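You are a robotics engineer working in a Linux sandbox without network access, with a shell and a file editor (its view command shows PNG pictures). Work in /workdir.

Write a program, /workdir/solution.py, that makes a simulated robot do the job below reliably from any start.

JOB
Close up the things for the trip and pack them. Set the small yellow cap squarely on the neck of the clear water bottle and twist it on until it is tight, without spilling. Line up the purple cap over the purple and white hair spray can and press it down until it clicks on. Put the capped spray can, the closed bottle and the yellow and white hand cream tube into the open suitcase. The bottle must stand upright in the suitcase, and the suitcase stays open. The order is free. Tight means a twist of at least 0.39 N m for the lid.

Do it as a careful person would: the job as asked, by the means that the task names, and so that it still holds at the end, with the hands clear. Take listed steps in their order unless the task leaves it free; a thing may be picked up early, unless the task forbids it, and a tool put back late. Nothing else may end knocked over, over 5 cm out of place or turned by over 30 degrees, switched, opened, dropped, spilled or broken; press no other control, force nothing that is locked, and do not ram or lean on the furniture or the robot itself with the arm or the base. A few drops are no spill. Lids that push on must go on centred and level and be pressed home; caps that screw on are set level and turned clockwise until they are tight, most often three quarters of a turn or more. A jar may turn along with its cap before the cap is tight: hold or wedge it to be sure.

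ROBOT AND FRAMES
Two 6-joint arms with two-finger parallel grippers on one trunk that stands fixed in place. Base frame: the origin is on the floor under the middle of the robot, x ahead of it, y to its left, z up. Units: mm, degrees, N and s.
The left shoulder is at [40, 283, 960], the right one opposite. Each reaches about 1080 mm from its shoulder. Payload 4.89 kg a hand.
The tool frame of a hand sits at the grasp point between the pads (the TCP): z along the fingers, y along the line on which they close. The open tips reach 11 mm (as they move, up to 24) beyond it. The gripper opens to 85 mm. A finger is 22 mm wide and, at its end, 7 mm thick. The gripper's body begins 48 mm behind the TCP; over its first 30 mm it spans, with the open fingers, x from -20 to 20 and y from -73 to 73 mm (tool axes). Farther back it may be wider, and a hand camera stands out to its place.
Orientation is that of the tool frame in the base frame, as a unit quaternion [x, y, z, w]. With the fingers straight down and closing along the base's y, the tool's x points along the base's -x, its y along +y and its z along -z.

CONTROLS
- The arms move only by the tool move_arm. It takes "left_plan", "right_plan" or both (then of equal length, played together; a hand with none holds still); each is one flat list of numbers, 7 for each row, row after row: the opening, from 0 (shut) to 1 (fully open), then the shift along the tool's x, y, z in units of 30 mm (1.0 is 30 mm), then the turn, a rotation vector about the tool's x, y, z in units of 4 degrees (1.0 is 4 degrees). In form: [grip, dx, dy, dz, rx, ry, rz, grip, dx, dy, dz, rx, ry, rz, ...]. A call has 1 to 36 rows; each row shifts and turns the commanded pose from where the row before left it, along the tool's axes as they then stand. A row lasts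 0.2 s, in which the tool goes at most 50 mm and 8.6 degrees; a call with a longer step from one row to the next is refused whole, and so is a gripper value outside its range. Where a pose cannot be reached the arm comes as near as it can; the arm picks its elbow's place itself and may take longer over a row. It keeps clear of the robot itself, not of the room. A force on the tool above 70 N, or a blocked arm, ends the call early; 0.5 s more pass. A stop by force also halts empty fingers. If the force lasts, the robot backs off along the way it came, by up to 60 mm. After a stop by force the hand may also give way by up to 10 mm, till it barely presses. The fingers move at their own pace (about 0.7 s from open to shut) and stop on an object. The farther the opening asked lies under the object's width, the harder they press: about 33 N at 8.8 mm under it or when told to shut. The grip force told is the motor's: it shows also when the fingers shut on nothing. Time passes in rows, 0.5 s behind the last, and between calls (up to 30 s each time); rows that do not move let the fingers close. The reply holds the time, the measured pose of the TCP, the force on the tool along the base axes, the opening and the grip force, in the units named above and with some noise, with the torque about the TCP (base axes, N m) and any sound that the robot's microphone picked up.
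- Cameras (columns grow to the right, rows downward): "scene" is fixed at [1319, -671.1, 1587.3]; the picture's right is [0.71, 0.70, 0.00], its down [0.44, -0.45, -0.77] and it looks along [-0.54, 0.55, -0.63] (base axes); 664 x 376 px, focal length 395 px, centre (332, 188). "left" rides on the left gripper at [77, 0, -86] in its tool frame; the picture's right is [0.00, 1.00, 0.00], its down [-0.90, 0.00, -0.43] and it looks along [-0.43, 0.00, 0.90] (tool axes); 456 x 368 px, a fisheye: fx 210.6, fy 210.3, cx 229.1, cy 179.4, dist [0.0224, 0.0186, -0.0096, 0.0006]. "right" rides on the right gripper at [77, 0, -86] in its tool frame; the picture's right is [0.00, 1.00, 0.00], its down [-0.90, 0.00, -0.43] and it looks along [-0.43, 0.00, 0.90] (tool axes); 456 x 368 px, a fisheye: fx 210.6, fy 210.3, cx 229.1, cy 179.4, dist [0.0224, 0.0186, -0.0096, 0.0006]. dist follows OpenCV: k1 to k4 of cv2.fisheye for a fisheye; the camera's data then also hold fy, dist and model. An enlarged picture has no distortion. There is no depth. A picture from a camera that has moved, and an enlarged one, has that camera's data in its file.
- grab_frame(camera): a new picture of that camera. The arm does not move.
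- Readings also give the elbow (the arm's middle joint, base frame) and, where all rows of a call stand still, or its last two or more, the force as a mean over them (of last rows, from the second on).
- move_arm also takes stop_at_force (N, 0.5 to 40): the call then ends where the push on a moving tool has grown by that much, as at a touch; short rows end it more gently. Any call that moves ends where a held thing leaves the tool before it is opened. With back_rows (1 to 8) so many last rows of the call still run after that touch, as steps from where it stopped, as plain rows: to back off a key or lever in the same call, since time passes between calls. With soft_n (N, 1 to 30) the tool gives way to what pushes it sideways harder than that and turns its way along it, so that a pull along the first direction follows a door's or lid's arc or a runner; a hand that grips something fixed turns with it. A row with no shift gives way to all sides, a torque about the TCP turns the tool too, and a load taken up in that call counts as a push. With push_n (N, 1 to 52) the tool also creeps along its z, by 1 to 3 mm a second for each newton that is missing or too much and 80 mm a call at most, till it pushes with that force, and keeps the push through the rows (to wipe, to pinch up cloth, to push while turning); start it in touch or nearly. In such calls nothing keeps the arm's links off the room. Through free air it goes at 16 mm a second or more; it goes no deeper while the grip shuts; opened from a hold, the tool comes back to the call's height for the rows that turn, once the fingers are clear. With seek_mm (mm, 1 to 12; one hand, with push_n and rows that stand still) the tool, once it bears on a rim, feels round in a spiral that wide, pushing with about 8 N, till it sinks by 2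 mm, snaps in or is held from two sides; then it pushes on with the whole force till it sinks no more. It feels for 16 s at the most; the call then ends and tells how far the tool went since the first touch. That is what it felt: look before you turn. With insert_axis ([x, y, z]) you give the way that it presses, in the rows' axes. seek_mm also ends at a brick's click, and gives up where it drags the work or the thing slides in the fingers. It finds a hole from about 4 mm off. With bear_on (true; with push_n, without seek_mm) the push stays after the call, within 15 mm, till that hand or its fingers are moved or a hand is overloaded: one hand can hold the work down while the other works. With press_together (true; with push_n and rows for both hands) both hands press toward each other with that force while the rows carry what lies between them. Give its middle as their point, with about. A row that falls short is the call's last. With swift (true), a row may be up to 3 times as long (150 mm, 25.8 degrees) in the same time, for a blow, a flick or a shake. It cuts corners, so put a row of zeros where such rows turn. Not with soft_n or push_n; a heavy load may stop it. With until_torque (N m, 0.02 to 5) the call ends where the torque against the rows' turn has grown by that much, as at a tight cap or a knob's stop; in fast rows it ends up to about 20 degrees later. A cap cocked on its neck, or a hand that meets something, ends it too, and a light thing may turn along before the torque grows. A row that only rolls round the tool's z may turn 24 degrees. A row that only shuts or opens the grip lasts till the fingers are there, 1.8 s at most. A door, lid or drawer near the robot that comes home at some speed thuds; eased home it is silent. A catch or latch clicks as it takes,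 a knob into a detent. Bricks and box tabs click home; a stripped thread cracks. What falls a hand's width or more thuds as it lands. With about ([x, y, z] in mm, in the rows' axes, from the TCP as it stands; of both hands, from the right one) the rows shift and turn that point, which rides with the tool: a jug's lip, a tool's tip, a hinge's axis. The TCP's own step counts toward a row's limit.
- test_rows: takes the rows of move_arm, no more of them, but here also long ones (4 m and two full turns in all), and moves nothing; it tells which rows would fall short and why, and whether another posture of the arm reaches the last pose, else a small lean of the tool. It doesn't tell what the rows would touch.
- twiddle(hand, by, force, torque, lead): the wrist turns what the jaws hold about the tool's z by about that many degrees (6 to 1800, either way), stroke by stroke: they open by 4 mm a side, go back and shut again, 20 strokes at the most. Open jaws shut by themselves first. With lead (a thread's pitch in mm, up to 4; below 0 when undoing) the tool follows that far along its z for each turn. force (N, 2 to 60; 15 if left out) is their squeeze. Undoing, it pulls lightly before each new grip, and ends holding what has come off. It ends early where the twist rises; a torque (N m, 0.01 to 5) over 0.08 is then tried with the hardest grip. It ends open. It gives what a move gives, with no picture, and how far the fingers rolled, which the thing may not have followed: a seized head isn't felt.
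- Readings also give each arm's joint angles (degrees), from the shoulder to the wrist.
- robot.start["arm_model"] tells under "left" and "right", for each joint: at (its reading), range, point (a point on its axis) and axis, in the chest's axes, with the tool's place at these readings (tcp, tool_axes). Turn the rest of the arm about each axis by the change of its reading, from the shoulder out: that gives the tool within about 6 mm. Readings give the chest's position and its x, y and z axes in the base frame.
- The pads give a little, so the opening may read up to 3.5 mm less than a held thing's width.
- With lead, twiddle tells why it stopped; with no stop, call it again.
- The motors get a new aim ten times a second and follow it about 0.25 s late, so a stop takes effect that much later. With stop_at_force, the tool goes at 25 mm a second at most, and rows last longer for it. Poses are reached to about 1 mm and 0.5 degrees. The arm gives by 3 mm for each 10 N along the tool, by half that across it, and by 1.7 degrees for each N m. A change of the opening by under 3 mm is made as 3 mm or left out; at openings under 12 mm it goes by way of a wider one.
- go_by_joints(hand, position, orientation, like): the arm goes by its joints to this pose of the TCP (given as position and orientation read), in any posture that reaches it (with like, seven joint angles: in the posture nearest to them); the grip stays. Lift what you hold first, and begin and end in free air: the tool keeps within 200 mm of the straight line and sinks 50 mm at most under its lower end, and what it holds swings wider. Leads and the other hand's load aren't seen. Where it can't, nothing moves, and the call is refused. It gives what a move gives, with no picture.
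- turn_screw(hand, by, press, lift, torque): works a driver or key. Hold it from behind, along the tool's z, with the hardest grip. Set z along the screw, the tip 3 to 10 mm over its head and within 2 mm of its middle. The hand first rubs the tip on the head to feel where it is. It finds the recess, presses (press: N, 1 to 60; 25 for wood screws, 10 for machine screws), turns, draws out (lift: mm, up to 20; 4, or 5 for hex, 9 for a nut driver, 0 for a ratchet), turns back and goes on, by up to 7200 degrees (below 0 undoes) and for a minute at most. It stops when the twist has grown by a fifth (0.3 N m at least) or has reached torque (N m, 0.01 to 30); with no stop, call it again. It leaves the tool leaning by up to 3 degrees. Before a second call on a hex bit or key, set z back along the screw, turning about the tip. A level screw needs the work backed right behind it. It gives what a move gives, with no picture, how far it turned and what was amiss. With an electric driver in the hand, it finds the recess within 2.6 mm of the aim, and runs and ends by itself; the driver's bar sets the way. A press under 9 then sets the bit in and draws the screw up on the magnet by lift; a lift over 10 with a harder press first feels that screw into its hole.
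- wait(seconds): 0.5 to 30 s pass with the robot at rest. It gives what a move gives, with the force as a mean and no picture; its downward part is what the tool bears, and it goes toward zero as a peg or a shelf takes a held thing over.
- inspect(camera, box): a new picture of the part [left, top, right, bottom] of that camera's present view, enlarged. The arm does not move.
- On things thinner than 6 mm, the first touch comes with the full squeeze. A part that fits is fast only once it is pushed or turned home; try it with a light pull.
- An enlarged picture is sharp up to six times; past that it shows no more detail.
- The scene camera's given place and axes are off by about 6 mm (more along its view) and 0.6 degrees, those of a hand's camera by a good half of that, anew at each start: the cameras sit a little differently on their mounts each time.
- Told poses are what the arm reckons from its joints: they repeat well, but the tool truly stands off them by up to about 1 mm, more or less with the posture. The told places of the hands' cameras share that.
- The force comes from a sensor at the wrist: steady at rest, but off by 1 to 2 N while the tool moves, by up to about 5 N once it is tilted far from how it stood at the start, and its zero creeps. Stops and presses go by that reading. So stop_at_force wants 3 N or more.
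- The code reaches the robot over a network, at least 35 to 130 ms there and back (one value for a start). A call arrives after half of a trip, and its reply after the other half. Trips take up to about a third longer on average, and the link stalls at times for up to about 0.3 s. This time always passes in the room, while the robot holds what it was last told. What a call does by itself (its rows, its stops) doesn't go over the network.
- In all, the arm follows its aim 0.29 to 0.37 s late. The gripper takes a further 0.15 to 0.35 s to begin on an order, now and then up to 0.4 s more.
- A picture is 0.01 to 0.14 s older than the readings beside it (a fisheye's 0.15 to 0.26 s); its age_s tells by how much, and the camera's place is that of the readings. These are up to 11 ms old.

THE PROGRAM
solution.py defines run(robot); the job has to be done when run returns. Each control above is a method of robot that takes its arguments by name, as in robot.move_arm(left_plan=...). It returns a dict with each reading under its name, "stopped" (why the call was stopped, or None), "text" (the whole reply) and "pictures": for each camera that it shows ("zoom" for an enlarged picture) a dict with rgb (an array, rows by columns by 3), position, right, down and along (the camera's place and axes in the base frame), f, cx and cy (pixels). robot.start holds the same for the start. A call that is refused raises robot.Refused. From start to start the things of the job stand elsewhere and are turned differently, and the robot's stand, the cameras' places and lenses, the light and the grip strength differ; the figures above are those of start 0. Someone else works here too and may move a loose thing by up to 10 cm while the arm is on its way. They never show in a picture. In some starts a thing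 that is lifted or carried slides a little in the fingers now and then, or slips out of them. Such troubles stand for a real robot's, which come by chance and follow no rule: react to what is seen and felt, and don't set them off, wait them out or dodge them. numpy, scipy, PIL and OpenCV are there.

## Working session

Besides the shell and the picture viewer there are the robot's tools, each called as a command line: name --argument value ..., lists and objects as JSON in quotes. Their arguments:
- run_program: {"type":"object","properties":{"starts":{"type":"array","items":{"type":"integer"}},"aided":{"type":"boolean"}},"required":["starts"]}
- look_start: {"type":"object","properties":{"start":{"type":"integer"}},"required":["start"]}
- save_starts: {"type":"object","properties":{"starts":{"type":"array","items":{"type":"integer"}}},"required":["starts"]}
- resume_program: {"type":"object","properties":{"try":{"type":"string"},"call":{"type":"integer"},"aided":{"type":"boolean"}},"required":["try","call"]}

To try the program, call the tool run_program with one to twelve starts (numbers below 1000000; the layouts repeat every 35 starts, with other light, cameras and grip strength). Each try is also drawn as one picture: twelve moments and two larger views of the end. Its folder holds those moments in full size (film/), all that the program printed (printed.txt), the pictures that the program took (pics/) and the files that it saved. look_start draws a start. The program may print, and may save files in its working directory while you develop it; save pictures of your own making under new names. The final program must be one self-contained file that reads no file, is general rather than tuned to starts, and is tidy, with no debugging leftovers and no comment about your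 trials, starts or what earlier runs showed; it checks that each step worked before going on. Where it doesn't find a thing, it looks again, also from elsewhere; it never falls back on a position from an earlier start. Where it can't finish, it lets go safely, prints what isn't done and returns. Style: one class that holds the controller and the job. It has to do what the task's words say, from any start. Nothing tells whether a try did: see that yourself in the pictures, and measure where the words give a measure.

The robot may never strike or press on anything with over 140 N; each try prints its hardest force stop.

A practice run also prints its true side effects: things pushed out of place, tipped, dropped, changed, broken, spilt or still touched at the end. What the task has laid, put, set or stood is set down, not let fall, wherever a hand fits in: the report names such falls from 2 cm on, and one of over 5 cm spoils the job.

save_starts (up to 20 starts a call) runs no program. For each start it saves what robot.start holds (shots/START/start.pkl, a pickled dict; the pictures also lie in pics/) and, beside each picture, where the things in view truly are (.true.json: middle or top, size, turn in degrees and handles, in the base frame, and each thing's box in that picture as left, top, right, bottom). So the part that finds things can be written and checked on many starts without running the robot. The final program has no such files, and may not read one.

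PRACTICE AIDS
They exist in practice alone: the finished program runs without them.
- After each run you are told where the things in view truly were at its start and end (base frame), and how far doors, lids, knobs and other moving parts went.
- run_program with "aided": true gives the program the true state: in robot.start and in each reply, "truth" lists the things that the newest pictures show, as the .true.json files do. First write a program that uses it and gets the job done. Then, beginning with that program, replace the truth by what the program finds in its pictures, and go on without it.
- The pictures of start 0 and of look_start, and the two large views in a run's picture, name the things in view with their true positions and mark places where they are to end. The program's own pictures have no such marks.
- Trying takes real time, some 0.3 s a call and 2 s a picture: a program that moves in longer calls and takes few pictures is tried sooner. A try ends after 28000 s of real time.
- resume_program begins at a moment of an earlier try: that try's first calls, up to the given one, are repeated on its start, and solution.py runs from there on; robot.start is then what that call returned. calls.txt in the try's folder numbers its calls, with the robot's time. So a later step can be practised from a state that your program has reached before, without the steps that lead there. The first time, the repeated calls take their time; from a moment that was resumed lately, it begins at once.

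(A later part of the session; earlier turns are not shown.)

```bash
cd /workdir && sed -n 1,290p src/c_vision.py
```

```text
    # ------------------------------------------------------------------ taking pictures

    def measure_camera(self, hand):
        """The hand camera's lens, its place and axes in the tool frame, and the colour cast it gives the table."""
        picture = self.robot.start["pictures"][hand]
        position, rotation = self.measured(hand)
        view = self.as_view(picture, (0, 0))
        table = self.project(view, grid(np.arange(670.0, 800, 8), np.arange(-400.0, 300, 8), [TABLE]))
        tones = self.sample(view, "", np.float32(table[None]), 1.0)[0]
        cast = np.median(tones[tones[:, 2] > 0, :2], 0) - WOOD
        return Record(lens=picture, position=rotation.inv().apply(view.position - position),
                      axes=rotation.inv().apply(view.axes), shift=np.zeros(3), cast=np.clip(cast, -0.1, 0.1))

    def project(self, view, points):
        """Pixel places (column, row) of points in a view."""
        x, y, z = np.moveaxis((points - view.position) @ view.axes.T, -1, 0)
        lens = view.lens
        if lens.get("model") == "fisheye":
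            aside = np.hypot(x, y) + 1e-9
            angle = np.arctan2(aside, z)
            scale = angle * np.polyval([*lens["dist"][::-1], 1.0], angle ** 2) / aside
        else:
            scale = 1.0 / np.maximum(z, 1.0)
        return np.stack([lens["cx"] + lens["f"] * x * scale, lens["cy"] + lens.get("fy", lens["f"]) * y * scale], -1)

    def snap(self, hand, points=None):
        """A list with this hand's view, whole or enlarged round the points; empty if it is washed out."""
        camera = self.cameras[hand]
        position, rotation = self.measured(hand)
        if points is None:
            picture = self.robot.grab_frame(camera=hand)["pictures"][hand]
        else:
            pixels = self.project(camera, rotation.inv().apply(points - position))
            size = np.array(camera.lens["rgb"].shape[1::-1])
            low = np.clip(pixels.min(0), (30, 0), size - (70, 40))
            high = np.clip(pixels.max(0), low + 40, size - (30, 0))
            picture = self.robot.inspect(camera=hand, box=[int(edge) for edge in (*low, *high)])["pictures"]["zoom"]
        if np.median(picture["rgb"].min(-1)) > 235:
            return []
        view = self.as_view(picture, camera.cast)
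        view.hand, view.rotation = hand, rotation
        view.position += rotation.apply(camera.shift)
        view.fingers = self.hand_balls(self.gape(hand))[:12]
        view.fingers[:, :3] = position + rotation.apply(view.fingers[:, :3])
        return [view]

    def as_view(self, picture, cast):
        """A picture with its pixels as hue, saturation and lightness, and as tones for finding edges."""
        rgb = cv2.GaussianBlur(picture["rgb"].astype(np.float32), (0, 0), 0.6) + 6
        red, blue = (np.log(rgb[..., channel] / rgb[..., 1]) - float(off) for channel, off in zip((0, 2), cast))
        light = rgb.max(-1)
        return Record(lens=picture, position=np.array(picture["position"], float), maps={},
                      axes=np.array([picture[name] for name in ("right", "down", "along")]),
                      hue=np.degrees(np.arctan2(blue, red)), saturation=np.hypot(red, blue),
                      light=light / np.percentile(light, 85), tones=np.dstack([red, blue, 0.5 * np.log(light)]))

    def surroundings(self, thing, spare, low=0.0):
        """Points that enclose the thing from this height up, with so much to spare."""
        ends = thing.foot + np.outer([low, self.length(thing)], thing.axis)
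        return (ends[:, None] + (self.radius(thing) + spare) * np.r_[np.eye(3), -np.eye(3)]).reshape(-1, 3)

    def look_round(self, high=False):
        """Views of the whole table from both hands, at rest or raised over its middle."""
        views = []
        for hand in sorted(SIDE, key=lambda hand: self.pose[hand][2]):
            self.rest(hand)
        for hand in SIDE:
            self.go_to(hand, self.lookout(hand) if high else self.rest_pose(hand))
            for span in ((-480, 60), (0, 520)):
                views += self.snap(hand, grid((570, 950), span, (TABLE, TABLE + 130)))
            views += self.snap(hand)
            self.rest(hand)
        return views

    def look_down_on(self, point, tilt=0.0, earlier=()):
        """Views of a point from each hand that can come over it: near this tilt, and away from earlier views."""
        views = []
        for hand in SIDE:
            ways = grid(self.facing(hand, point) + np.arange(-100, 101, 25), (0, 15, 30, 45, 60))
            poses = backed_off(np.column_stack([np.tile(point, (len(ways), 1)), ways]), 330)
            poses = poses[self.clearance(hand, poses, self.gape(hand)) > 25]
            eyes = self.carried(poses, self.cameras[hand].position[None])[:, 0]
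            likeness = sum(np.maximum(150 - np.linalg.norm(eyes - view.position, axis=1), 0) for view in earlier)
            for pose in poses[np.argsort(np.abs(poses[:, 4] - tilt) + likeness, kind="stable")[:2]]:
                way = self.find_way(hand, pose, attempts=1)
                if way is not None:
                    self.move(hand, way)
                    views += self.snap(hand, point + 170 * level(np.arange(0, 360, 45))) + self.snap(hand)
                    self.rest(hand)
                    break
        return views

    # ------------------------------------------------------------------ matching looks to pictures

    def colour_map(self, view, colours, blur):
        """How much each pixel has one of these colours (with none, its tones), blurred by so many pixels."""
        if not colours and (colours, blur) not in view.maps:
            view.maps[colours, blur] = cv2.GaussianBlur(view.tones, (0, 0), blur)
        if (colours, blur) not in view.maps:
            total = np.zeros_like(view.hue)
            for colour in colours.split():
                hue, tolerance, least, most = COLOURS[colour]
                total += (ramp(tolerance - np.abs(wrap(view.hue - hue)), 12)
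                          * ramp(view.saturation - least, 0.5 * abs(least)) * ramp(most - view.saturation, 0.5 * most)
                          * ramp(view.light - (0.5 if colour == "white" else 0.15), 0.15))
            view.maps[colours, blur] = cv2.GaussianBlur(np.minimum(total, 1), (0, 0), blur)
        return view.maps[colours, blur]

    def blur(self, view, points, grain):
        """The blur in pixels, out of a few steps, that goes with a grain in mm at these rows of points."""
        distance = np.linalg.norm(points[:, 0].mean(0) - view.position)
        return 1.3 ** round(np.log(max(0.6 * grain * view.lens["f"] / distance, 0.5)) / np.log(1.3))

    def sample(self, view, colours, pixels, blur):
        return cv2.remap(self.colour_map(view, colours, blur), pixels, None, cv2.INTER_LINEAR)

    def colours_at(self, view, colours, points, grain):
        """How much the view has these colours at rows of points, seen with a blur of grain mm."""
        return self.sample(view, colours, np.float32(self.project(view, points)), self.blur(view, points, grain))

    def parts(self, look):
        """The parts of a look, with the centres and half sizes of their cross-sections."""
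        if look in FIXTURES:
            rods = [(colours, np.insert(ends, 1, 0, 1), radius) for colours, *ends, radius in FIXTURES[look]]
            return [Record(colours=colours, weight=1, need=0.15, halves=np.full((2, 3), radius),
                           centres=ends + 0.7 * radius * unit(ends - ends[::-1])) for colours, ends, radius in rods]
        return [Record(colours=colours, weight=weight, need=need, centres=np.outer([cut[0] for cut in cuts], UP),
                       halves=np.array([[*cut[1:], 0] for cut in cuts]))
                for colours, weight, need, *cuts in LOOKS[look]]

    def outline(self, centres, halves, eyes, count):
        """Points round a part's outline as each eye sees it, and their normals."""
        axis, radius = unit(centres[-1] - centres[0]), halves[:, :2].mean()
        heights = (centres - centres[0]) @ axis
        corners = np.cumsum([0, 2.5 * radius, heights[-1], 2.5 * radius, heights[-1]])
        steps = (np.arange(count) + 0.5) / count * corners[-1]
        height = np.interp(steps, corners, [0, 0, heights[-1], heights[-1], 0])
        side = np.interp(steps, corners, [-1, 1, 1, -1, -1])
        half = np.column_stack([np.interp(height, heights, sizes) for sizes in halves.T])

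        way = (eyes - centres[0])[:, None]
        above = way @ axis - height
        ahead = way - (way @ axis)[..., None] * axis
        distance = np.linalg.norm(ahead, axis=-1)
        graze = np.arccos(np.minimum(radius / distance, 1))
        angle = np.where((above > 0) == (height > 0), np.pi - side * (np.pi - graze), side * graze)[..., None]
        outward = np.cos(angle) * unit(ahead) + np.sin(angle) * np.cross(axis, unit(ahead))
        lean = (np.abs(side) < 1) * np.sign(above) * (radius - distance * np.cos(angle[..., 0]))
        normals = unit(np.abs(above)[..., None] * outward + lean[..., None] * axis)
        return centres[0] + np.outer(height, axis) + half * unit(half * outward), normals

    def frames(self, places, lying=None):
        """Origins and axes for places (x, y, yaw, scale); lying is a fallen thing's half length and radius."""
        origins = np.column_stack([places[:, :2], np.full(len(places), TABLE)])
        if self.case:
            origins[:, 2] += CASE.floor * self.over_case(origins)
        ahead, aside = level(places[:, 2]), level(places[:, 2] + 90.0)
        axes = [ahead, aside, np.broadcast_to(UP, ahead.shape)]
        if lying:
            origins, axes = origins - lying[0] * ahead + lying[1] * UP, np.roll(axes, -1, 0)
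        return origins[:, None], np.stack(axes, 1)

    def blot_out(self, views, name):
        """Note for each view which pixels show neither the fingers nor a known thing other than this."""
        known = [self.balls(thing.name, thing.foot, thing.axis) + (0, 0, 0, 3) for thing in self.obstacles(name)]
        known += [np.linspace((*start, radius), (*end, radius), 6) for start, end, radius in self.rods]
        for view in views:
            balls = np.concatenate([view.fingers, *known])
            way = balls[:, :3] - view.position
            sizes = balls[:, 3] * view.lens["f"] / np.linalg.norm(way, axis=1)
            ahead = unit(way) @ view.axes[2] > 0.3
            view.clear = np.ones_like(view.hue)
            for pixel, size in zip(self.project(view, balls[ahead, :3]), sizes[ahead]):
                cv2.circle(view.clear, (round(pixel[0]), round(pixel[1])), round(size), 0, -1)

    def in_the_open(self, view, points, pixels):
        """Which points lie in the clear part of the view, and not behind the suitcase's wall."""
        clear = cv2.remap(view.clear, pixels, None, cv2.INTER_NEAREST)
        if not self.case:
            return clear
        way = view.position - points
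        share = np.clip((TABLE + CASE.rim - points[..., 2:]) / np.maximum(way[..., 2:], 1), 0, 1)
        return clear * (~self.over_case(points, -4) | self.over_case(points + share * way))

    def match(self, views, look, lying, grain, count, places, edges=0.4, strict="all"):
        """For each place, how much more each part's colours show inside its outline than just outside.

        edges is the weight given to any sharp change across the outline, whatever the colours.  The
        score fades if a part lacks its colours; strict tells which parts count so: "all", "seen" or none.
        """
        origins, axes = self.frames(places, lying)
        parts = [part for part in self.parts(look) if part.weight or strict == "all"]
        sums = np.zeros((4, len(parts), len(places)))
        for view, (index, part) in product(views, enumerate(parts)):
            middle = part.centres.mean(0)
            pixels = self.project(view, origins[:, 0] + middle @ axes)
            shown = np.flatnonzero(((pixels > 0) & (pixels < view.hue.shape[::-1])).all(1))
            if not len(shown):
                continue
            origin, frame = origins[shown], axes[shown]
            eyes = ((view.position - origin) @ frame.transpose(0, 2, 1))[:, 0]
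            points, normals = self.outline(part.centres, part.halves, eyes, count)
            points = (points - middle) * places[shown, 3:, None]
            rings = [points - 0.6 * grain * normals, points + 0.6 * grain * normals, points * (0.5, 0.5, 0.75)]
            spots = origin + (middle + np.concatenate(rings, 1)) @ frame
            pixels = np.float32(self.project(view, spots))
            weights = self.in_the_open(view, spots, pixels).reshape(len(shown), 3, count) / count
            blur = self.blur(view, spots, grain)
            inside, outside, core = np.split(self.sample(view, part.colours, pixels, blur), 3, 1)
            found = (1 - edges) * (inside - outside)
            if edges:
                inside, outside = np.split(self.sample(view, "", pixels[:, :2 * count], blur), 2, 1)
                step = np.linalg.norm(inside - outside, axis=-1)
                found += edges * step / (step + 0.2)
            on_outline = weights[:, :2].min(1)
            for row, values in enumerate((on_outline * found, on_outline, weights[:, 2] * core, weights[:, 2])):
                sums[row, index, shown] += values.sum(1)
        enough, needs = 0.7 * len(views) ** 0.75, np.array([[part.need] for part in parts])
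        if strict == "seen":
            sums[2] += needs * np.maximum(enough - sums[3], 0)
        contrast, present = sums[::2] / np.maximum(sums[1::2], enough)
        wanting = np.minimum((present + 1e-6) / (needs + 1e-6), 1).min(0) ** {"all": 1, "seen": 0.5, None: 0}[strict]
        return wanting * np.average(contrast, 0, [part.weight for part in parts])

    def case_patches(self, spacing):
        """Patches of the suitcase that have a colour or must lack it: (colours, weight, points, normal)."""
        def patch(origin, first, second, firsts, seconds):
            spots = grid(firsts, seconds)
            return origin + spots[:, :1] * first + spots[:, 1:] * second

        def span(half, middle=0.0):
            return middle + np.linspace(-half, half, 2 + int(2 * half / spacing))

        x, y = np.eye(3)[:2]
        (deep, wide), rim, long = CASE.outer, CASE.rim, CASE.lid_length / 2
        outward, _, upward = self.lid_axes()
        lid = CASE.hinge * x + rim * UP + long * upward
        patches = []
        for middle, along, half, normal in ((rim * UP, x, deep, UP), (lid, upward, long, -outward)):
            for weight, margin in ((1, -18), (-1, 6)):
                edge = np.r_[patch(middle, along, y, span(half + margin), (-wide - margin, wide + margin)),
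                             patch(middle, along, y, (-half - margin, half + margin), span(wide + margin))]
                patches.append(("mauve", weight, edge, normal))
            patches.append(("mauve", 0.5, patch(middle, along, y, span(half / 2), span(wide / 2)), normal))
        for weight, sideways in ((1, (0,)), (-1, (-30, 30))):
            straps = [side * CASE.strap + way for side in (-1, 1) for way in sideways]
            patches.append(("brown", weight, patch(lid + CASE.lid_depth * outward, upward, y, span(long - 20), straps),
                            outward))
        for normal, along, far, half in ((-x, y, deep, wide), (y, x, wide, deep), (-y, x, wide, deep)):
            middle = far * normal + rim / 2 * UP
            for weight, inset in ((0.7, 0), (-0.7, 28)):
                trim = np.r_[patch(middle, along, UP, span(half - 40), [rim / 2 - 6 - inset]),
                             patch(middle, along, UP, (12 + inset - half, half - 12 - inset), (-30, 0, 30))]
                patches.append(("brown", weight, trim, normal))
        return patches

    def match_case(self, views, grain, places):
        """For each place of the suitcase, how well its lining, straps and trim show."""
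        origins, axes = self.frames(places)
        total = np.zeros(len(places))
        for view in views:
            eye = ((view.position - origins) @ axes.transpose(0, 2, 1))[:, 0]
            for colours, weight, points, normal in self.case_patches(9 * grain):
                facing = unit(eye - points.mean(0)) @ normal
                shown = np.flatnonzero(facing > 0.1)
                if len(shown):
                    found = self.colours_at(view, colours, origins[shown] + np.float32(points) @ axes[shown], grain)
                    total[shown] += weight * np.minimum(2 * facing[shown], 1) * found.mean(1)
        return total / len(views)

    def climb(self, score, seeds, step, rounds):
        """The place near one of the seeds with the best score, and that score."""
        offsets = np.unique(grid(*[(-1, 0, 1)] * len(step)) * step, axis=0)
        for _ in range(rounds):
            trials = seeds[:, None] + offsets
            scores = score(trials.reshape(-1, len(step))).reshape(len(seeds), -1)
            order = np.argsort(-scores.max(1))[:(2 * len(seeds) + 2) // 3]
            seeds, offsets = trials[order, scores.argmax(1)[order]], 0.65 * offsets
        return seeds[0], scores.max()

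    def peaks(self, score, places, count):
        """The best places, no two of them alike."""
        scores = np.concatenate([score(chunk) for chunk in np.array_split(places, 1 + len(places) // 4000)])
        chosen = []
        while len(chosen) < count and np.isfinite(scores.max()):
            chosen.append(places[scores.argmax()])
            apart = places - chosen[-1]
            scores[(np.hypot(apart[:, 0], apart[:, 1]) < 30) & (np.abs(wrap(apart[:, 2])) < 25)] = -np.inf
        return np.array(chosen)
```

```bash
cd /workdir && sed -n 291,539p src/c_vision.py
```

```text
    def locate(self, views, look, spots, grain, lying=None, known=None, scaling=0.0):
        """The place near one of the spots where a look fits best, and how well; a known place is favoured."""
        self.blot_out(views, look.split()[-1])
        match = partial(self.match, views, look, lying)
        yaws = np.arange(0, 360, 30) if lying or look in FIXTURES else (0, 60, 120) if look == "tube" else (0,)
        step = np.array([0.8 * grain, 0.8 * grain, 15 * (len(yaws) > 1), scaling])
        places = np.column_stack([np.repeat(spots[:, :2], len(yaws), 0), grid(range(len(spots)), yaws, [1])[:, 1:]])
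        seeds = self.peaks(partial(match, grain, 16, edges=0), places, 6)
        place, score = max((self.climb(partial(match, grain / 2, 40), seed[None], step, 5) for seed in seeds),
                           key=lambda fit: fit[1])
        if known is not None:
            nearby, nearby_score = self.climb(partial(match, grain / 2, 40, strict="seen"), known[None], step, 5)
            if 1.1 * nearby_score >= score:
                place, score = nearby, nearby_score
        pixel = max(np.linalg.norm(view.position - (*place[:2], TABLE)) / view.lens["f"] for view in views)
        fine = partial(match, np.clip(pixel, 0.8, 3), 100, edges=0.6, strict=None)
        place = self.climb(fine, place[None], step / 4, 7)[0]
        for view in views:
            view.maps.clear()
        return place, score

    # ------------------------------------------------------------------ finding things

    def around(self, point, span, spacing):
        steps = np.arange(-span, span + 1, spacing)
        return point * (1, 1, 0) + grid(steps, steps, [TABLE])

    def whole_table(self, spacing):
        return grid(np.arange(480.0, 1280, spacing), np.arange(-760.0, 700, spacing), [TABLE])

    def within_reach(self, spots):
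        return (spots[:, 0] < 1000) & (np.abs(spots[:, 1]) < 560)

    def look_of(self, name):
        return ("closed " if name in self.covered else "") + name

    def find(self, views, thing, spots, grain, upright):
        """The thing as it fits the views best on one of the spots, with the score of that fit."""
        lying = None if upright else (self.length(thing) / 2, SHAPES[thing.name][0][2])
        spots = spots[self.gap_to_room(spots + 12 * UP, thing.name) > self.radius(thing) - 12]
        known = None
        if thing.foot is not None and self.lying(thing) != upright:
            known = np.array([*self.middle(thing)[:2], thing.yaw, 1.0])
        place, score = self.locate(views, self.look_of(thing.name), spots, grain, lying, known)
        origins, axes = self.frames(place[None], lying)
        return Record(name=thing.name, foot=origins[0, 0], axis=axes[0, 2], yaw=place[2], score=score)

    def find_any_way(self, views, thing, spots, grain):
        """The thing standing or fallen, whichever fits better."""
        standing = self.find(views, thing, spots, grain, True)
        fallen = self.find(views, thing, spots[::2], 1.3 * grain, False)
        return fallen if fallen.score > 1.1 * standing.score else standing

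    def track(self, views, thing):
        """Tells whether the thing is still about where it was, and if so corrects its place."""
        if views:
            found = self.find(views, thing, self.around(self.middle(thing), 108, 12), 8, not self.lying(thing))
            if self.upturned(thing):
                self.turn_ends(found)
            if found.score < FAINT or np.linalg.norm(found.foot - thing.foot) > MOVED:
                return False
            vars(thing).update(vars(found))
        return True

    def sight(self, hand, thing, earlier=()):
        """Check from close by that a thing is in its place, and refine that with the earlier views.

        An alarm is not heeded where the looks from elsewhere have twice shown it to be false.
        """
        views = self.snap(hand, self.surroundings(thing, 22))
        if self.track(views, thing):
            if views and earlier:
                self.track(views + earlier, thing)
            if views and thing.name in COVERS.values() and not self.lying(thing):
                self.check_side(views[0], thing)
            return views
        self.alarms.append((thing.name, thing.foot))
        if sum(name == thing.name and np.linalg.norm(foot - thing.foot) < 10 for name, foot in self.alarms) < 3:
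            raise RuntimeError(f"the {thing.name} is not where it was")
        return []

    def check_side(self, view, cover):
        """Check which side of a cap is up: the open one shows a bright rim round a darker inside."""
        radii = self.radius(cover) * np.linspace(0.6, 1.02, 22)
        top = self.middle(cover) + self.length(cover) / 2 * UP
        pixels = np.float32(self.project(view, top + radii[:, None] * level(np.arange(0, 360, 10))[:, None]))
        light = cv2.remap(view.light, pixels, None, cv2.INTER_LINEAR)
        own = self.sample(view, self.parts(cover.name)[0].colours, pixels, 0.5) > 0.6
        hollow = np.median((light * own)[:, 11:].max(1) / light[:, :14].min(1)) > 1.4
        if unit(view.position - top)[2] > 0.75 and hollow != self.upturned(cover):
            self.turn_ends(cover)
            raise RuntimeError(f"the {cover.name} lies the other way up")

    def sight_top(self, hand, body):
        """Where the neck of the bottle or the can is, seen past the cap in the hand."""
        views = self.snap(hand, self.surroundings(body, 8, self.length(body) - 25))
        if not views:
            return body.foot
        place, score = self.locate(views, "top of " + body.name, self.around(body.foot, 12, 3), 2.5)
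        if score < FAINT:
            raise RuntimeError(f"the top of the {body.name} is not where it was")
        return np.array([*place[:2], body.foot[2]])

    def calibrate(self, hand):
        """Find how far the camera sits off its told place, from two opposite looks down on a cap."""
        covers = [self.things[name] for name in ("lid", "cap") if name in self.things]
        plans = ((cover, self.plan_opposite_looks(hand, cover, rise))
                 for rise, cover in product((BACK_OFF, 130, 180, 240), covers))
        for cover, poses in islice((plan for plan in plans if plan[1] is not None), 2):
            if self.compare_looks(hand, cover, poses):
                self.calibrated.add(hand)
                break
        self.rest(hand)

    def compare_looks(self, hand, cover, poses):
        """Correct the camera's place and the cap's from looks at these poses; tells whether they agreed."""
        height = TABLE + self.parts(cover.name)[0].centres.mean(0)[2]
        turns, seen = [], []
        for pose in poses:
            self.go_to(hand, pose)
            views = self.snap(hand, self.surroundings(cover, 22))
            if not views:
                return False
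            place, score = self.locate(views, cover.name, self.around(cover.foot, 28, 4), 3, scaling=0.04)
            if score < PLAIN:
                return False
            eye = views[0].position
            seen.append(eye + ((*place[:2], height) - eye) / place[3] - height * UP)
            turns.append(np.column_stack([-views[0].rotation.as_matrix(), np.eye(3)[:, :2]]))
        solved = np.linalg.lstsq(np.concatenate(turns), np.concatenate(seen), rcond=None)[0]
        if (abs(seen[0][2] - seen[1][2]) > 7 or np.linalg.norm(solved[:2]) > 12
                or np.linalg.norm(solved[3:] - cover.foot[:2]) > MOVED):
            return False
        self.cameras[hand].shift += solved[:3]
        cover.foot = np.array([*solved[3:], TABLE])
        return True

    def find_case(self, views):
        if self.case:
            place = np.array([*self.case.centre[:2], self.case.yaw])
        else:
            wide = [view for view in views if "model" in view.lens]
            places = grid(np.arange(750.0, 1300, 25), np.arange(-550.0, 551, 25), np.arange(-180.0, 180, 10))
            seeds = self.peaks(partial(self.match_case, wide, 18), places, 30)
            place, _ = self.climb(partial(self.match_case, wide, 10), seeds, (14, 14, 4), 6)
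        place, score = self.climb(partial(self.match_case, views, 5), place[None], (6, 6, 1.5), 7)
        if score < FAINT:
            raise RuntimeError("cannot see the suitcase")
        self.case = Record(centre=np.array([*place[:2], TABLE]), yaw=place[2])

    def note_fixtures(self, views):
        """Note what else stands about, if it shows in these views and is not yet known."""
        spots = self.whole_table(28)
        for name in [name for name in FIXTURES if name not in self.fixtures]:
            free = ~self.over_case(spots, 30) & (self.gap_to_room(spots + 30 * UP) > 30)
            place, score = self.locate(views, name, spots[free], 14)
            origins, axes = self.frames(place[None])
            if score >= FAINT:
                self.fixtures.add(name)
                self.rods += [(*(origins[0] + np.insert(ends, 1, 0, 1) @ axes[0]), radius)
                              for _, *ends, radius in FIXTURES[name]]

    def note_bare_table(self, views):
        spots = self.whole_table(28)
        spots = spots[self.within_reach(spots) & ~self.over_case(spots, 30)]
        rings = spots[:, None] + np.r_[[[0, 0, 0]], 55 * level(np.arange(0, 360, 45))]
        wood = np.percentile([self.colours_at(view, "wood", rings, 14) for view in views], 80, axis=0)
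        self.bare_table = spots[wood.min(1) > 0.5]

    def survey(self):
        """Find everything, the most telling things first, then calibrate both cameras."""
        views = self.look_round() + self.look_round(high=True)
        self.find_case(views)
        spots = self.whole_table(14)
        for thing in self.missing():
            if thing.name == "can":
                self.note_fixtures(views)
            found = self.find(views, thing, spots[self.within_reach(spots)], 9, True)
            if found.score >= PLAIN:
                self.things[thing.name] = found
        for side in (-1, 1):
            if len(self.fixtures) < len(FIXTURES):   # the suitcase may hide them
                self.note_fixtures(self.look_down_on(self.case.centre + (0, side * 380, 120), 30) or views)
        self.note_bare_table(views)
        self.seek(views, self.missing())
        for hand in SIDE:
            self.calibrate(hand)
        for view in views:
            view.position += view.rotation.apply(self.cameras[view.hand].shift)
        self.find_case(views)
        for thing in self.things.values():
            self.track(views, thing)

    def missing(self):
        used = [COVERS[name] for name in self.covered]
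        return [Record(name=name, foot=None) for name in SHAPES if name not in self.things and name not in used]

    def confirm(self, views, guess):
        """The thing, if two looks from different places agree on where it is; else None."""
        for _ in range(2):
            views = self.look_down_on(self.middle(guess), 0 if self.over_case(guess.foot) else 30, views) or views
            found = self.find_any_way(views, guess, self.around(self.middle(guess), 64, 8), 6)
            if found.score < FAINT:
                break
            if guess.score >= FAINT and np.linalg.norm(self.middle(found) - self.middle(guess)) < 18:
                return found
            guess = found
        return None

    def hunt(self, views, thing):
        """Seek a thing, with further looks from elsewhere; one that was stood in the suitcase only there."""
        spots = self.whole_table(14)
        places = [self.case.centre, (700, -250, TABLE), (700, 250, TABLE)]
        if thing.foot is not None:
            places.insert(0, self.middle(thing))
            if self.over_case(thing.foot) and thing.name not in self.dropped:
                spots, places = spots[self.over_case(spots)], places[:2]
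        for place in [None, *places]:
            if place is not None:
                views = self.look_down_on(np.array(place), 15, views) or views
            guess = self.find_any_way(views, thing, spots, 9)
            if guess.score >= 0.7 * FAINT:
                found = self.confirm(views, guess)
                if found:
                    return found
                spots = spots[np.linalg.norm((spots - self.middle(guess))[:, :2], axis=1) > 40]
        return None

    def seek(self, views, lost):
        """Find lost things again.  One that went into the suitcase and shows nowhere else is still there."""
        for thing in lost:
            self.things.pop(thing.name, None)
        for thing in lost:
            found = self.hunt(views, thing)
            if found or thing.foot is not None and self.over_case(thing.foot):
                self.things[thing.name] = found or thing
            if not found:
                print(f"cannot see the {thing.name}")

    def review(self):
        """Make sure where the things are, but for those that were already seen safe in the suitcase."""
        views = self.look_round()
        lost = [thing for name, thing in self.things.items() if name not in self.stowed and not self.track(
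            self.look_down_on(self.middle(thing)) if self.packed(name) else views, thing)]
        lost += self.missing()
        if lost:
            self.seek(views + self.look_round(high=True), lost)
        self.stowed = {name for name in self.things if self.packed(name)}
```

```bash
cd /workdir && sed -n 1,290p src/d_skills.py
```

```text
    # ------------------------------------------------------------------ choosing grasps

    def grasps(self, thing, laying=False):
        """The ways to take the thing as it rests now; put tells how each sets it down again."""
        if self.upright(thing):
            ways = GRASPS[self.look_of(thing.name)]
        else:
            ways = (LYING_GRASPS if self.lying(thing) else UPTURNED_GRASPS)[thing.name]
        grasps = [Record(name=thing.name, height=height, depth=depth, width=width, tilt=tilt,
                         opening=min(OPEN, max(width + 30, 56)))
                  for height, depth, width, tilts in ways for tilt in (LAYING_TILTS if laying else tilts)]
        for grasp in grasps:
            grasp.put = Record(height=grasp.height, depth=grasp.depth, tilt=grasp.tilt)
            if laying or self.upturned(thing):
                grasp.put.height, grasp.put.tilt = SHAPES[thing.name][0][2], grasp.tilt - 90 * np.sign(grasp.tilt)
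        return grasps

    def as_load(self, grasp):
        """The held thing as balls in the tool frame, with room for a tall one to slide down in the jaws."""
        lean = np.radians(grasp.tilt)
        axis = np.array([-np.sin(lean), 0, -np.cos(lean)])
        balls = self.balls(grasp.name, (0, 0, grasp.depth) - grasp.height * axis, axis)
        if grasp.name in BERTHS:
            balls = np.r_[balls, balls[:1] - (*(SAG * axis), 0)]
        return Record(name=grasp.name, grasp=grasp, balls=balls)

    def grasp_poses(self, hand, grasp, feet, headings, axis=UP):
        """Poses that hold a thing with its foot at these places, one for each foot and heading."""
        feet, headings = np.atleast_2d(feet), np.atleast_1d(headings).astype(float)
        pinch = np.repeat(feet + grasp.height * axis, len(headings), axis=0)
        headings = self.unwound(hand, pinch, np.tile(headings, len(feet)))
        pitch = np.degrees(np.arctan2(level(headings) @ axis, axis[2]))
        poses = np.column_stack([pinch, headings, wrap(grasp.tilt - pitch)])
        return backed_off(poses, grasp.depth)

    def pick_headings(self, thing):
        """Headings at which the jaws fit the thing, and how far each is askew."""
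        if thing.name != "tube" and not self.lying(thing):
            return ALL_ROUND, 0.0
        square, askew = grid((0, 180), (0, 8, -8)).T
        return thing.yaw + 90.0 * self.upright(thing) + square + askew, np.abs(askew)

    def ranked(self, hand, poses, gaps, least, liking=0.0):
        """The poses with enough room, the roomiest and least twisted first; setbacks shake that order."""
        merit = np.minimum(gaps, 35) - 0.04 * np.abs(poses[:, 3] - self.facing(hand, poses)) + liking
        order = np.argsort(-merit - self.random.uniform(0, 3 * min(sum(self.failures.values()), 4), len(merit)))
        return poses[order[gaps[order] >= least]]

    def pick_poses(self, hand, thing, grasp, least, other=None):
        headings, askew = self.pick_headings(thing)
        poses = self.grasp_poses(hand, grasp, thing.foot, headings, thing.axis)
        gaps = [self.clearance(hand, backed_off(poses, back), grasp.opening, None, thing.name, other)
                for back in (0, BACK_OFF / 2, BACK_OFF)]
        gaps.append(self.clearance(hand, shifted(poses, 30 * UP), grasp.width, None, thing.name, other))
        gaps = np.where(np.abs(poses[:, 4]) <= 75, np.min(gaps, 0), -1)
        return self.ranked(hand, poses, gaps, least, -askew / 2)

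    def setting_room(self, hand, grasp, poses, least, rise):
        """Those of the poses that leave room to come down from so high and to draw off, and that room."""
        for height in (0, rise):
            poses = poses[self.posture(hand, shifted(poses, height * UP), grasp.width)[1] >= least]
        load, let_go = self.as_load(grasp), Record(name=grasp.name, balls=np.zeros((0, 4)))
        gaps = np.full(len(poses), np.inf)
        for height, back, held in ((0, 0, load), (0, BACK_OFF, let_go), (0, BACK_OFF / 2, let_go),
                                   (rise / 2, 0, load), (rise, 0, load)):
            if len(poses):
                there = shifted(backed_off(poses, back), height * UP)
                gaps = np.minimum(gaps, self.clearance(hand, there, grasp.width if height else grasp.opening, held))
                poses, gaps = poses[gaps >= least], gaps[gaps >= least]
        return poses, gaps

    def place_poses(self, hand, grasp, spots, least):
        """Poses that set a held thing down on one of these spots of the table, the best first."""
        poses = self.grasp_poses(hand, grasp.put, spots, ALL_ROUND)
        return self.ranked(hand, *self.setting_room(hand, grasp, poses, least, 30), least)

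    def berth_poses(self, hand, thing, grasp, least):
        """Poses that stand it in the suitcase, the best first; the roomiest of a coarse grid are refined."""
        key = (thing.name, hand, grasp.height, grasp.tilt)
        if key not in self.berths:
            half = CASE.inner - self.radius(thing) - 26
            spots = grid(np.linspace(-half[0], half[0], 9), np.linspace(-half[1], half[1], 11), [CASE.floor])
            poses = self.grasp_poses(hand, grasp, self.case.centre + spots @ self.case_axes(), ALL_ROUND)
            poses, gaps = self.setting_room(hand, grasp, poses, 0, CASE.rim + 30)
            for step in (10, 5):
                steps = grid(*[(-step, 0, step)] * 2, [0], (-0.4 * step, 0, 0.4 * step), [0])
                finer = (poses[np.argsort(-gaps)[:6], None] + steps).reshape(-1, 5)
                finer, more = self.setting_room(hand, grasp, finer, 0, CASE.rim + 30)
                poses, gaps = np.r_[poses, finer], np.r_[gaps, more]
            self.berths[key] = poses, gaps
        poses, gaps = self.berths[key]
        return self.ranked(hand, poses, gaps, least, -0.1 * np.abs(poses[:, 1] - self.case.centre[1] - BERTHS[thing.name]))

    def set_down(self, grasp, pose):
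        """The thing as it rests when it is let go at this pose."""
        lean = np.radians(grasp.tilt - pose[4])
        axis = np.sin(lean) * level(pose[3]) + np.cos(lean) * UP
        return Record(name=grasp.name, foot=backed_off(pose, -grasp.depth)[:3] - grasp.height * axis, axis=axis,
                      yaw=pose[3] + 90 if axis[2] > 0.9 else bearing(axis))

    def table_spots(self, thing):
        """Bare places on the table with room for the thing, the nearest first."""
        gaps = np.min([self.gap_to_room(self.bare_table + height * UP, thing.name) for height in (10, 90)], 0)
        spots = self.bare_table[gaps > self.radius(thing) + 35]
        return spots[np.argsort(np.linalg.norm(spots - thing.foot, axis=1))]

    def supposing(self, thing, test, error=0.0):
        """Whether test passes with the thing resting like this, and also so many mm off."""
        present = self.things[thing.name]
        try:
            for off in np.unique(error * np.r_[[[0, 0, 0]], level(np.array([0, 120, 240]))], axis=0):
                self.things[thing.name] = Record(**{**vars(thing), "foot": thing.foot + off})
                if not test(self.things[thing.name]):
                    return False
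            return True
        finally:
            self.things[thing.name] = present

    def joined(self, hand, grasp, picks, places):
        """A plan from one of the best pick poses to one of the best place poses, or None."""
        for pick, place in zip(list(picks[:1]) * 2 + list(picks[1:3]), places[::max(1, len(places) // 12)]):
            way = self.route(hand, shifted(pick, 30 * UP), shifted(place, 30 * UP), grasp.width, self.as_load(grasp))
            if way is not None:
                return Record(hand=hand, grasp=grasp, pick=pick, place=place, way=way)
        return None

    def plan_packing(self, thing):
        """One hand's way to take the thing into the suitcase, or None."""
        for least in (24, 16, self.margin):
            for grasp in self.grasps(thing):
                for hand in ("right", "left"):
                    picks = self.pick_poses(hand, thing, grasp, least)
                    plan = len(picks) and self.joined(hand, grasp, picks, self.berth_poses(hand, thing, grasp, least))
                    if plan:
                        return plan
        return None

    def ways_to_take(self, thing, least=None, laying=False):
        ways = ((hand, grasp, self.pick_poses(hand, thing, grasp, least or self.margin))
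                for grasp in self.grasps(thing, laying) for hand in SIDE)
        return list(islice((way for way in ways if len(way[2])), 5))

    def plan_shift(self, thing, wanted):
        """A way to set the thing down on a place of the table that wanted accepts, or None."""
        sliding = thing.name == "bottle" and thing.name not in self.covered and self.upright(thing)
        laying = self.lying(thing) and not self.ways_to_take(thing)
        spots = self.table_spots(thing)
        verdicts = {}
        for error, least in ((8, 20), (8, self.margin), (0, self.margin)):
            ways = self.ways_to_take(thing, least, laying)
            for (index, spot), (hand, grasp, picks) in product(enumerate(spots), ways):
                if verdicts.get((index, error, None)) is False:
                    continue
                for place in self.place_poses(hand, grasp, spot, least)[:4]:
                    there = self.set_down(grasp, place)
                    ends = there.foot + np.outer([0, self.length(there)], there.axis)
                    if KDTree(self.bare_table[:, :2]).query(ends[:, :2])[0].max() > 45:
                        continue
                    key = (index, error, round(there.yaw) if thing.name == "tube" or self.lying(there) else None)
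                    if key not in verdicts:
                        verdicts[key] = self.supposing(there, wanted, error)
                    plan = verdicts[key] and (self.slid if sliding else self.joined)(hand, grasp, picks, [place])
                    if plan:
                        return plan
        return None

    def slid(self, hand, grasp, picks, places):
        """Like joined, but straight and just over the table, so that the open bottle cannot fall."""
        for pick in picks[:6]:
            poses = shifted(self.between(pick, places[0]), 8 * UP)
            gaps = self.clearance(hand, poses, grasp.width, self.as_load(grasp))
            if gaps.min() >= min(self.margin, gaps[0] - 1):
                return Record(hand=hand, grasp=grasp, pick=pick, place=places[0], sliding=True)
        return None

    # ------------------------------------------------------------------ taking and setting down

    def close_in(self, hand, thing, grasp, pose):
        """Bring the open jaws round the thing, looking at it once more on the way."""
        self.set_jaws(hand, grasp.opening)
        near = backed_off(pose)
        high = shifted(near, max(TABLE + self.length(thing) + 130 - near[2], 60) * UP)
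        high[4] -= np.clip(high[4] - 20, 0, 25)
        views = []
        if self.clearance(hand, self.between(high, near), grasp.opening).min() >= self.margin:
            self.travel(hand, high)
            views = self.sight(hand, thing)
            self.move(hand, near, stop_at_force=15)
        self.go_to(hand, near)
        self.sight(hand, thing, views)
        heading = min(self.pick_headings(thing)[0], key=lambda heading: abs(wrap(heading - pose[3])))
        pose = self.grasp_poses(hand, grasp, thing.foot, heading, thing.axis)[0]
        if self.clearance(hand, self.between(backed_off(pose), pose), grasp.opening, None, thing.name).min() < 3:
            raise RuntimeError(f"no room to take the {thing.name}")
        self.move(hand, [backed_off(pose, BACK_OFF - 10), pose], pace=16, stop_at_force=15)

    def clasp(self, hand, grasp):
        width = self.set_jaws(hand, 0)
        if not max(grasp.width - 9, 1.5) < width < grasp.width + 9:
            raise RuntimeError(f"the jaws missed the {grasp.name}")
        self.load[hand] = self.as_load(grasp)
        self.load[hand].origin = self.pose[hand]

    def holds(self, hand):
        return self.reading[hand + "_gripper_width"] > max(self.load[hand].grasp.width - 14, 1.0)

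    def check_hold(self, hand):
        if not self.holds(hand):
            raise RuntimeError(f"the {self.load[hand].grasp.name} slipped out")

    def let_go(self, hand):
        """Open the jaws and draw them off the thing."""
        grasp, self.load[hand] = self.load[hand].grasp, None
        self.set_jaws(hand, grasp.opening)
        self.move(hand, backed_off(self.pose[hand]), pace=18)

    def carry_out(self, plan):
        hand, grasp, thing = plan.hand, plan.grasp, self.things[plan.grasp.name]
        self.close_in(hand, thing, grasp, plan.pick)
        self.clasp(hand, grasp)
        rise = 8 if hasattr(plan, "sliding") else 30
        self.move(hand, shifted(self.pose[hand], rise * UP), pace=8)
        self.check_hold(hand)
        if hasattr(plan, "sliding"):
            self.move(hand, shifted(plan.place, rise * UP), pace=10)
        else:
            self.travel(hand, shifted(plan.place, rise * UP), plan.way)
        self.check_hold(hand)
        if not self.lower(hand, rise + 15).stopped:
            raise RuntimeError(f"found nothing to stand the {thing.name} on")
        self.things[thing.name] = self.set_down(grasp, plan.place)
        self.dropped.discard(thing.name)
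        self.let_go(hand)

    # ------------------------------------------------------------------ putting caps on

    def plan_opposite_looks(self, hand, cover, rise):
        """Two poses over a cap, half a turn apart with a free sweep between them, or None."""
        for first in (90, 60, 120, 30, 150, 0) if self.upright(cover) else ():
            pose = self.grasp_poses(hand, self.grasps(cover)[0], cover.foot + rise * UP,
                                    self.facing(hand, cover.foot) + first)[0]
            poses = self.between(pose, pose - (0, 0, 0, 180, 0))
            if self.clearance(hand, poses, self.gape(hand)).min() >= self.margin + 10:
                return poses[[0, -1]]
        return None

    def plan_fetch(self, hand, cover):
        """How to take a cap from straight above, or None."""
        if not self.upright(cover):
            return None
        grasp = self.grasps(cover)[0]
        poses = self.pick_poses(hand, cover, grasp, self.margin + 2)
        return Record(hand=hand, grasp=grasp, pose=poses[0]) if len(poses) else None

    def fetch(self, cover, plan):
        """Take a cap centred in the jaws; tells how far its lower edge lies under the TCP."""
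        hand, grasp = plan.hand, plan.grasp
        if hand not in self.calibrated:
            self.calibrate(hand)
        self.close_in(hand, cover, grasp, plan.pose)
        self.settle(hand, self.pose[hand])
        self.clasp(hand, grasp)
        overhang = self.measured(hand)[0][2] - cover.foot[2]
        self.move(hand, shifted(self.pose[hand], 45 * UP), pace=12)
        self.check_hold(hand)
        return overhang

    def plan_approach(self, hand, body, cover, seat, top, other=None, sweep=0.0):
        """How to come down on the body with the cap in hand, after a look past the cap; or None.

        seat and top are the heights of the cap's edge when home and of the body's highest part;
        sweep is the turn about the tool that must be free once the cap is down.
        """
        grasp = self.grasps(Record(name=cover, axis=UP))[0]
        load = self.as_load(grasp)
        turns = [sweep / 2] if sweep else [0, 30, -30, 60, -60, 90, -90, 130, -130]
        for pose in self.grasp_poses(hand, grasp, body.foot + seat * UP, self.facing(hand, body.foot) + np.array(turns)):
            look = shifted(pose, (top - seat + 45) * UP + 28 * level(pose[3]))
            last = pose - (0, 0, 0, sweep, 0)
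            poses = np.r_[self.between(look, pose), self.between(pose, last), backed_off(np.array([pose, last]))]
            if self.clearance(hand, poses, grasp.opening, load, body.name, other).min() >= self.margin + 2:
                return Record(hand=hand, look=look, sweep=sweep)
        return None

    def line_up(self, body, plan, height):
        """Bring the held cap exactly over the body, with the TCP at this height."""
        self.travel(plan.hand, plan.look)
        self.check_hold(plan.hand)
        body.foot = self.sight_top(plan.hand, body)
        self.move(plan.hand, [*body.foot[:2], height + 15, *plan.look[3:]], pace=15)
```

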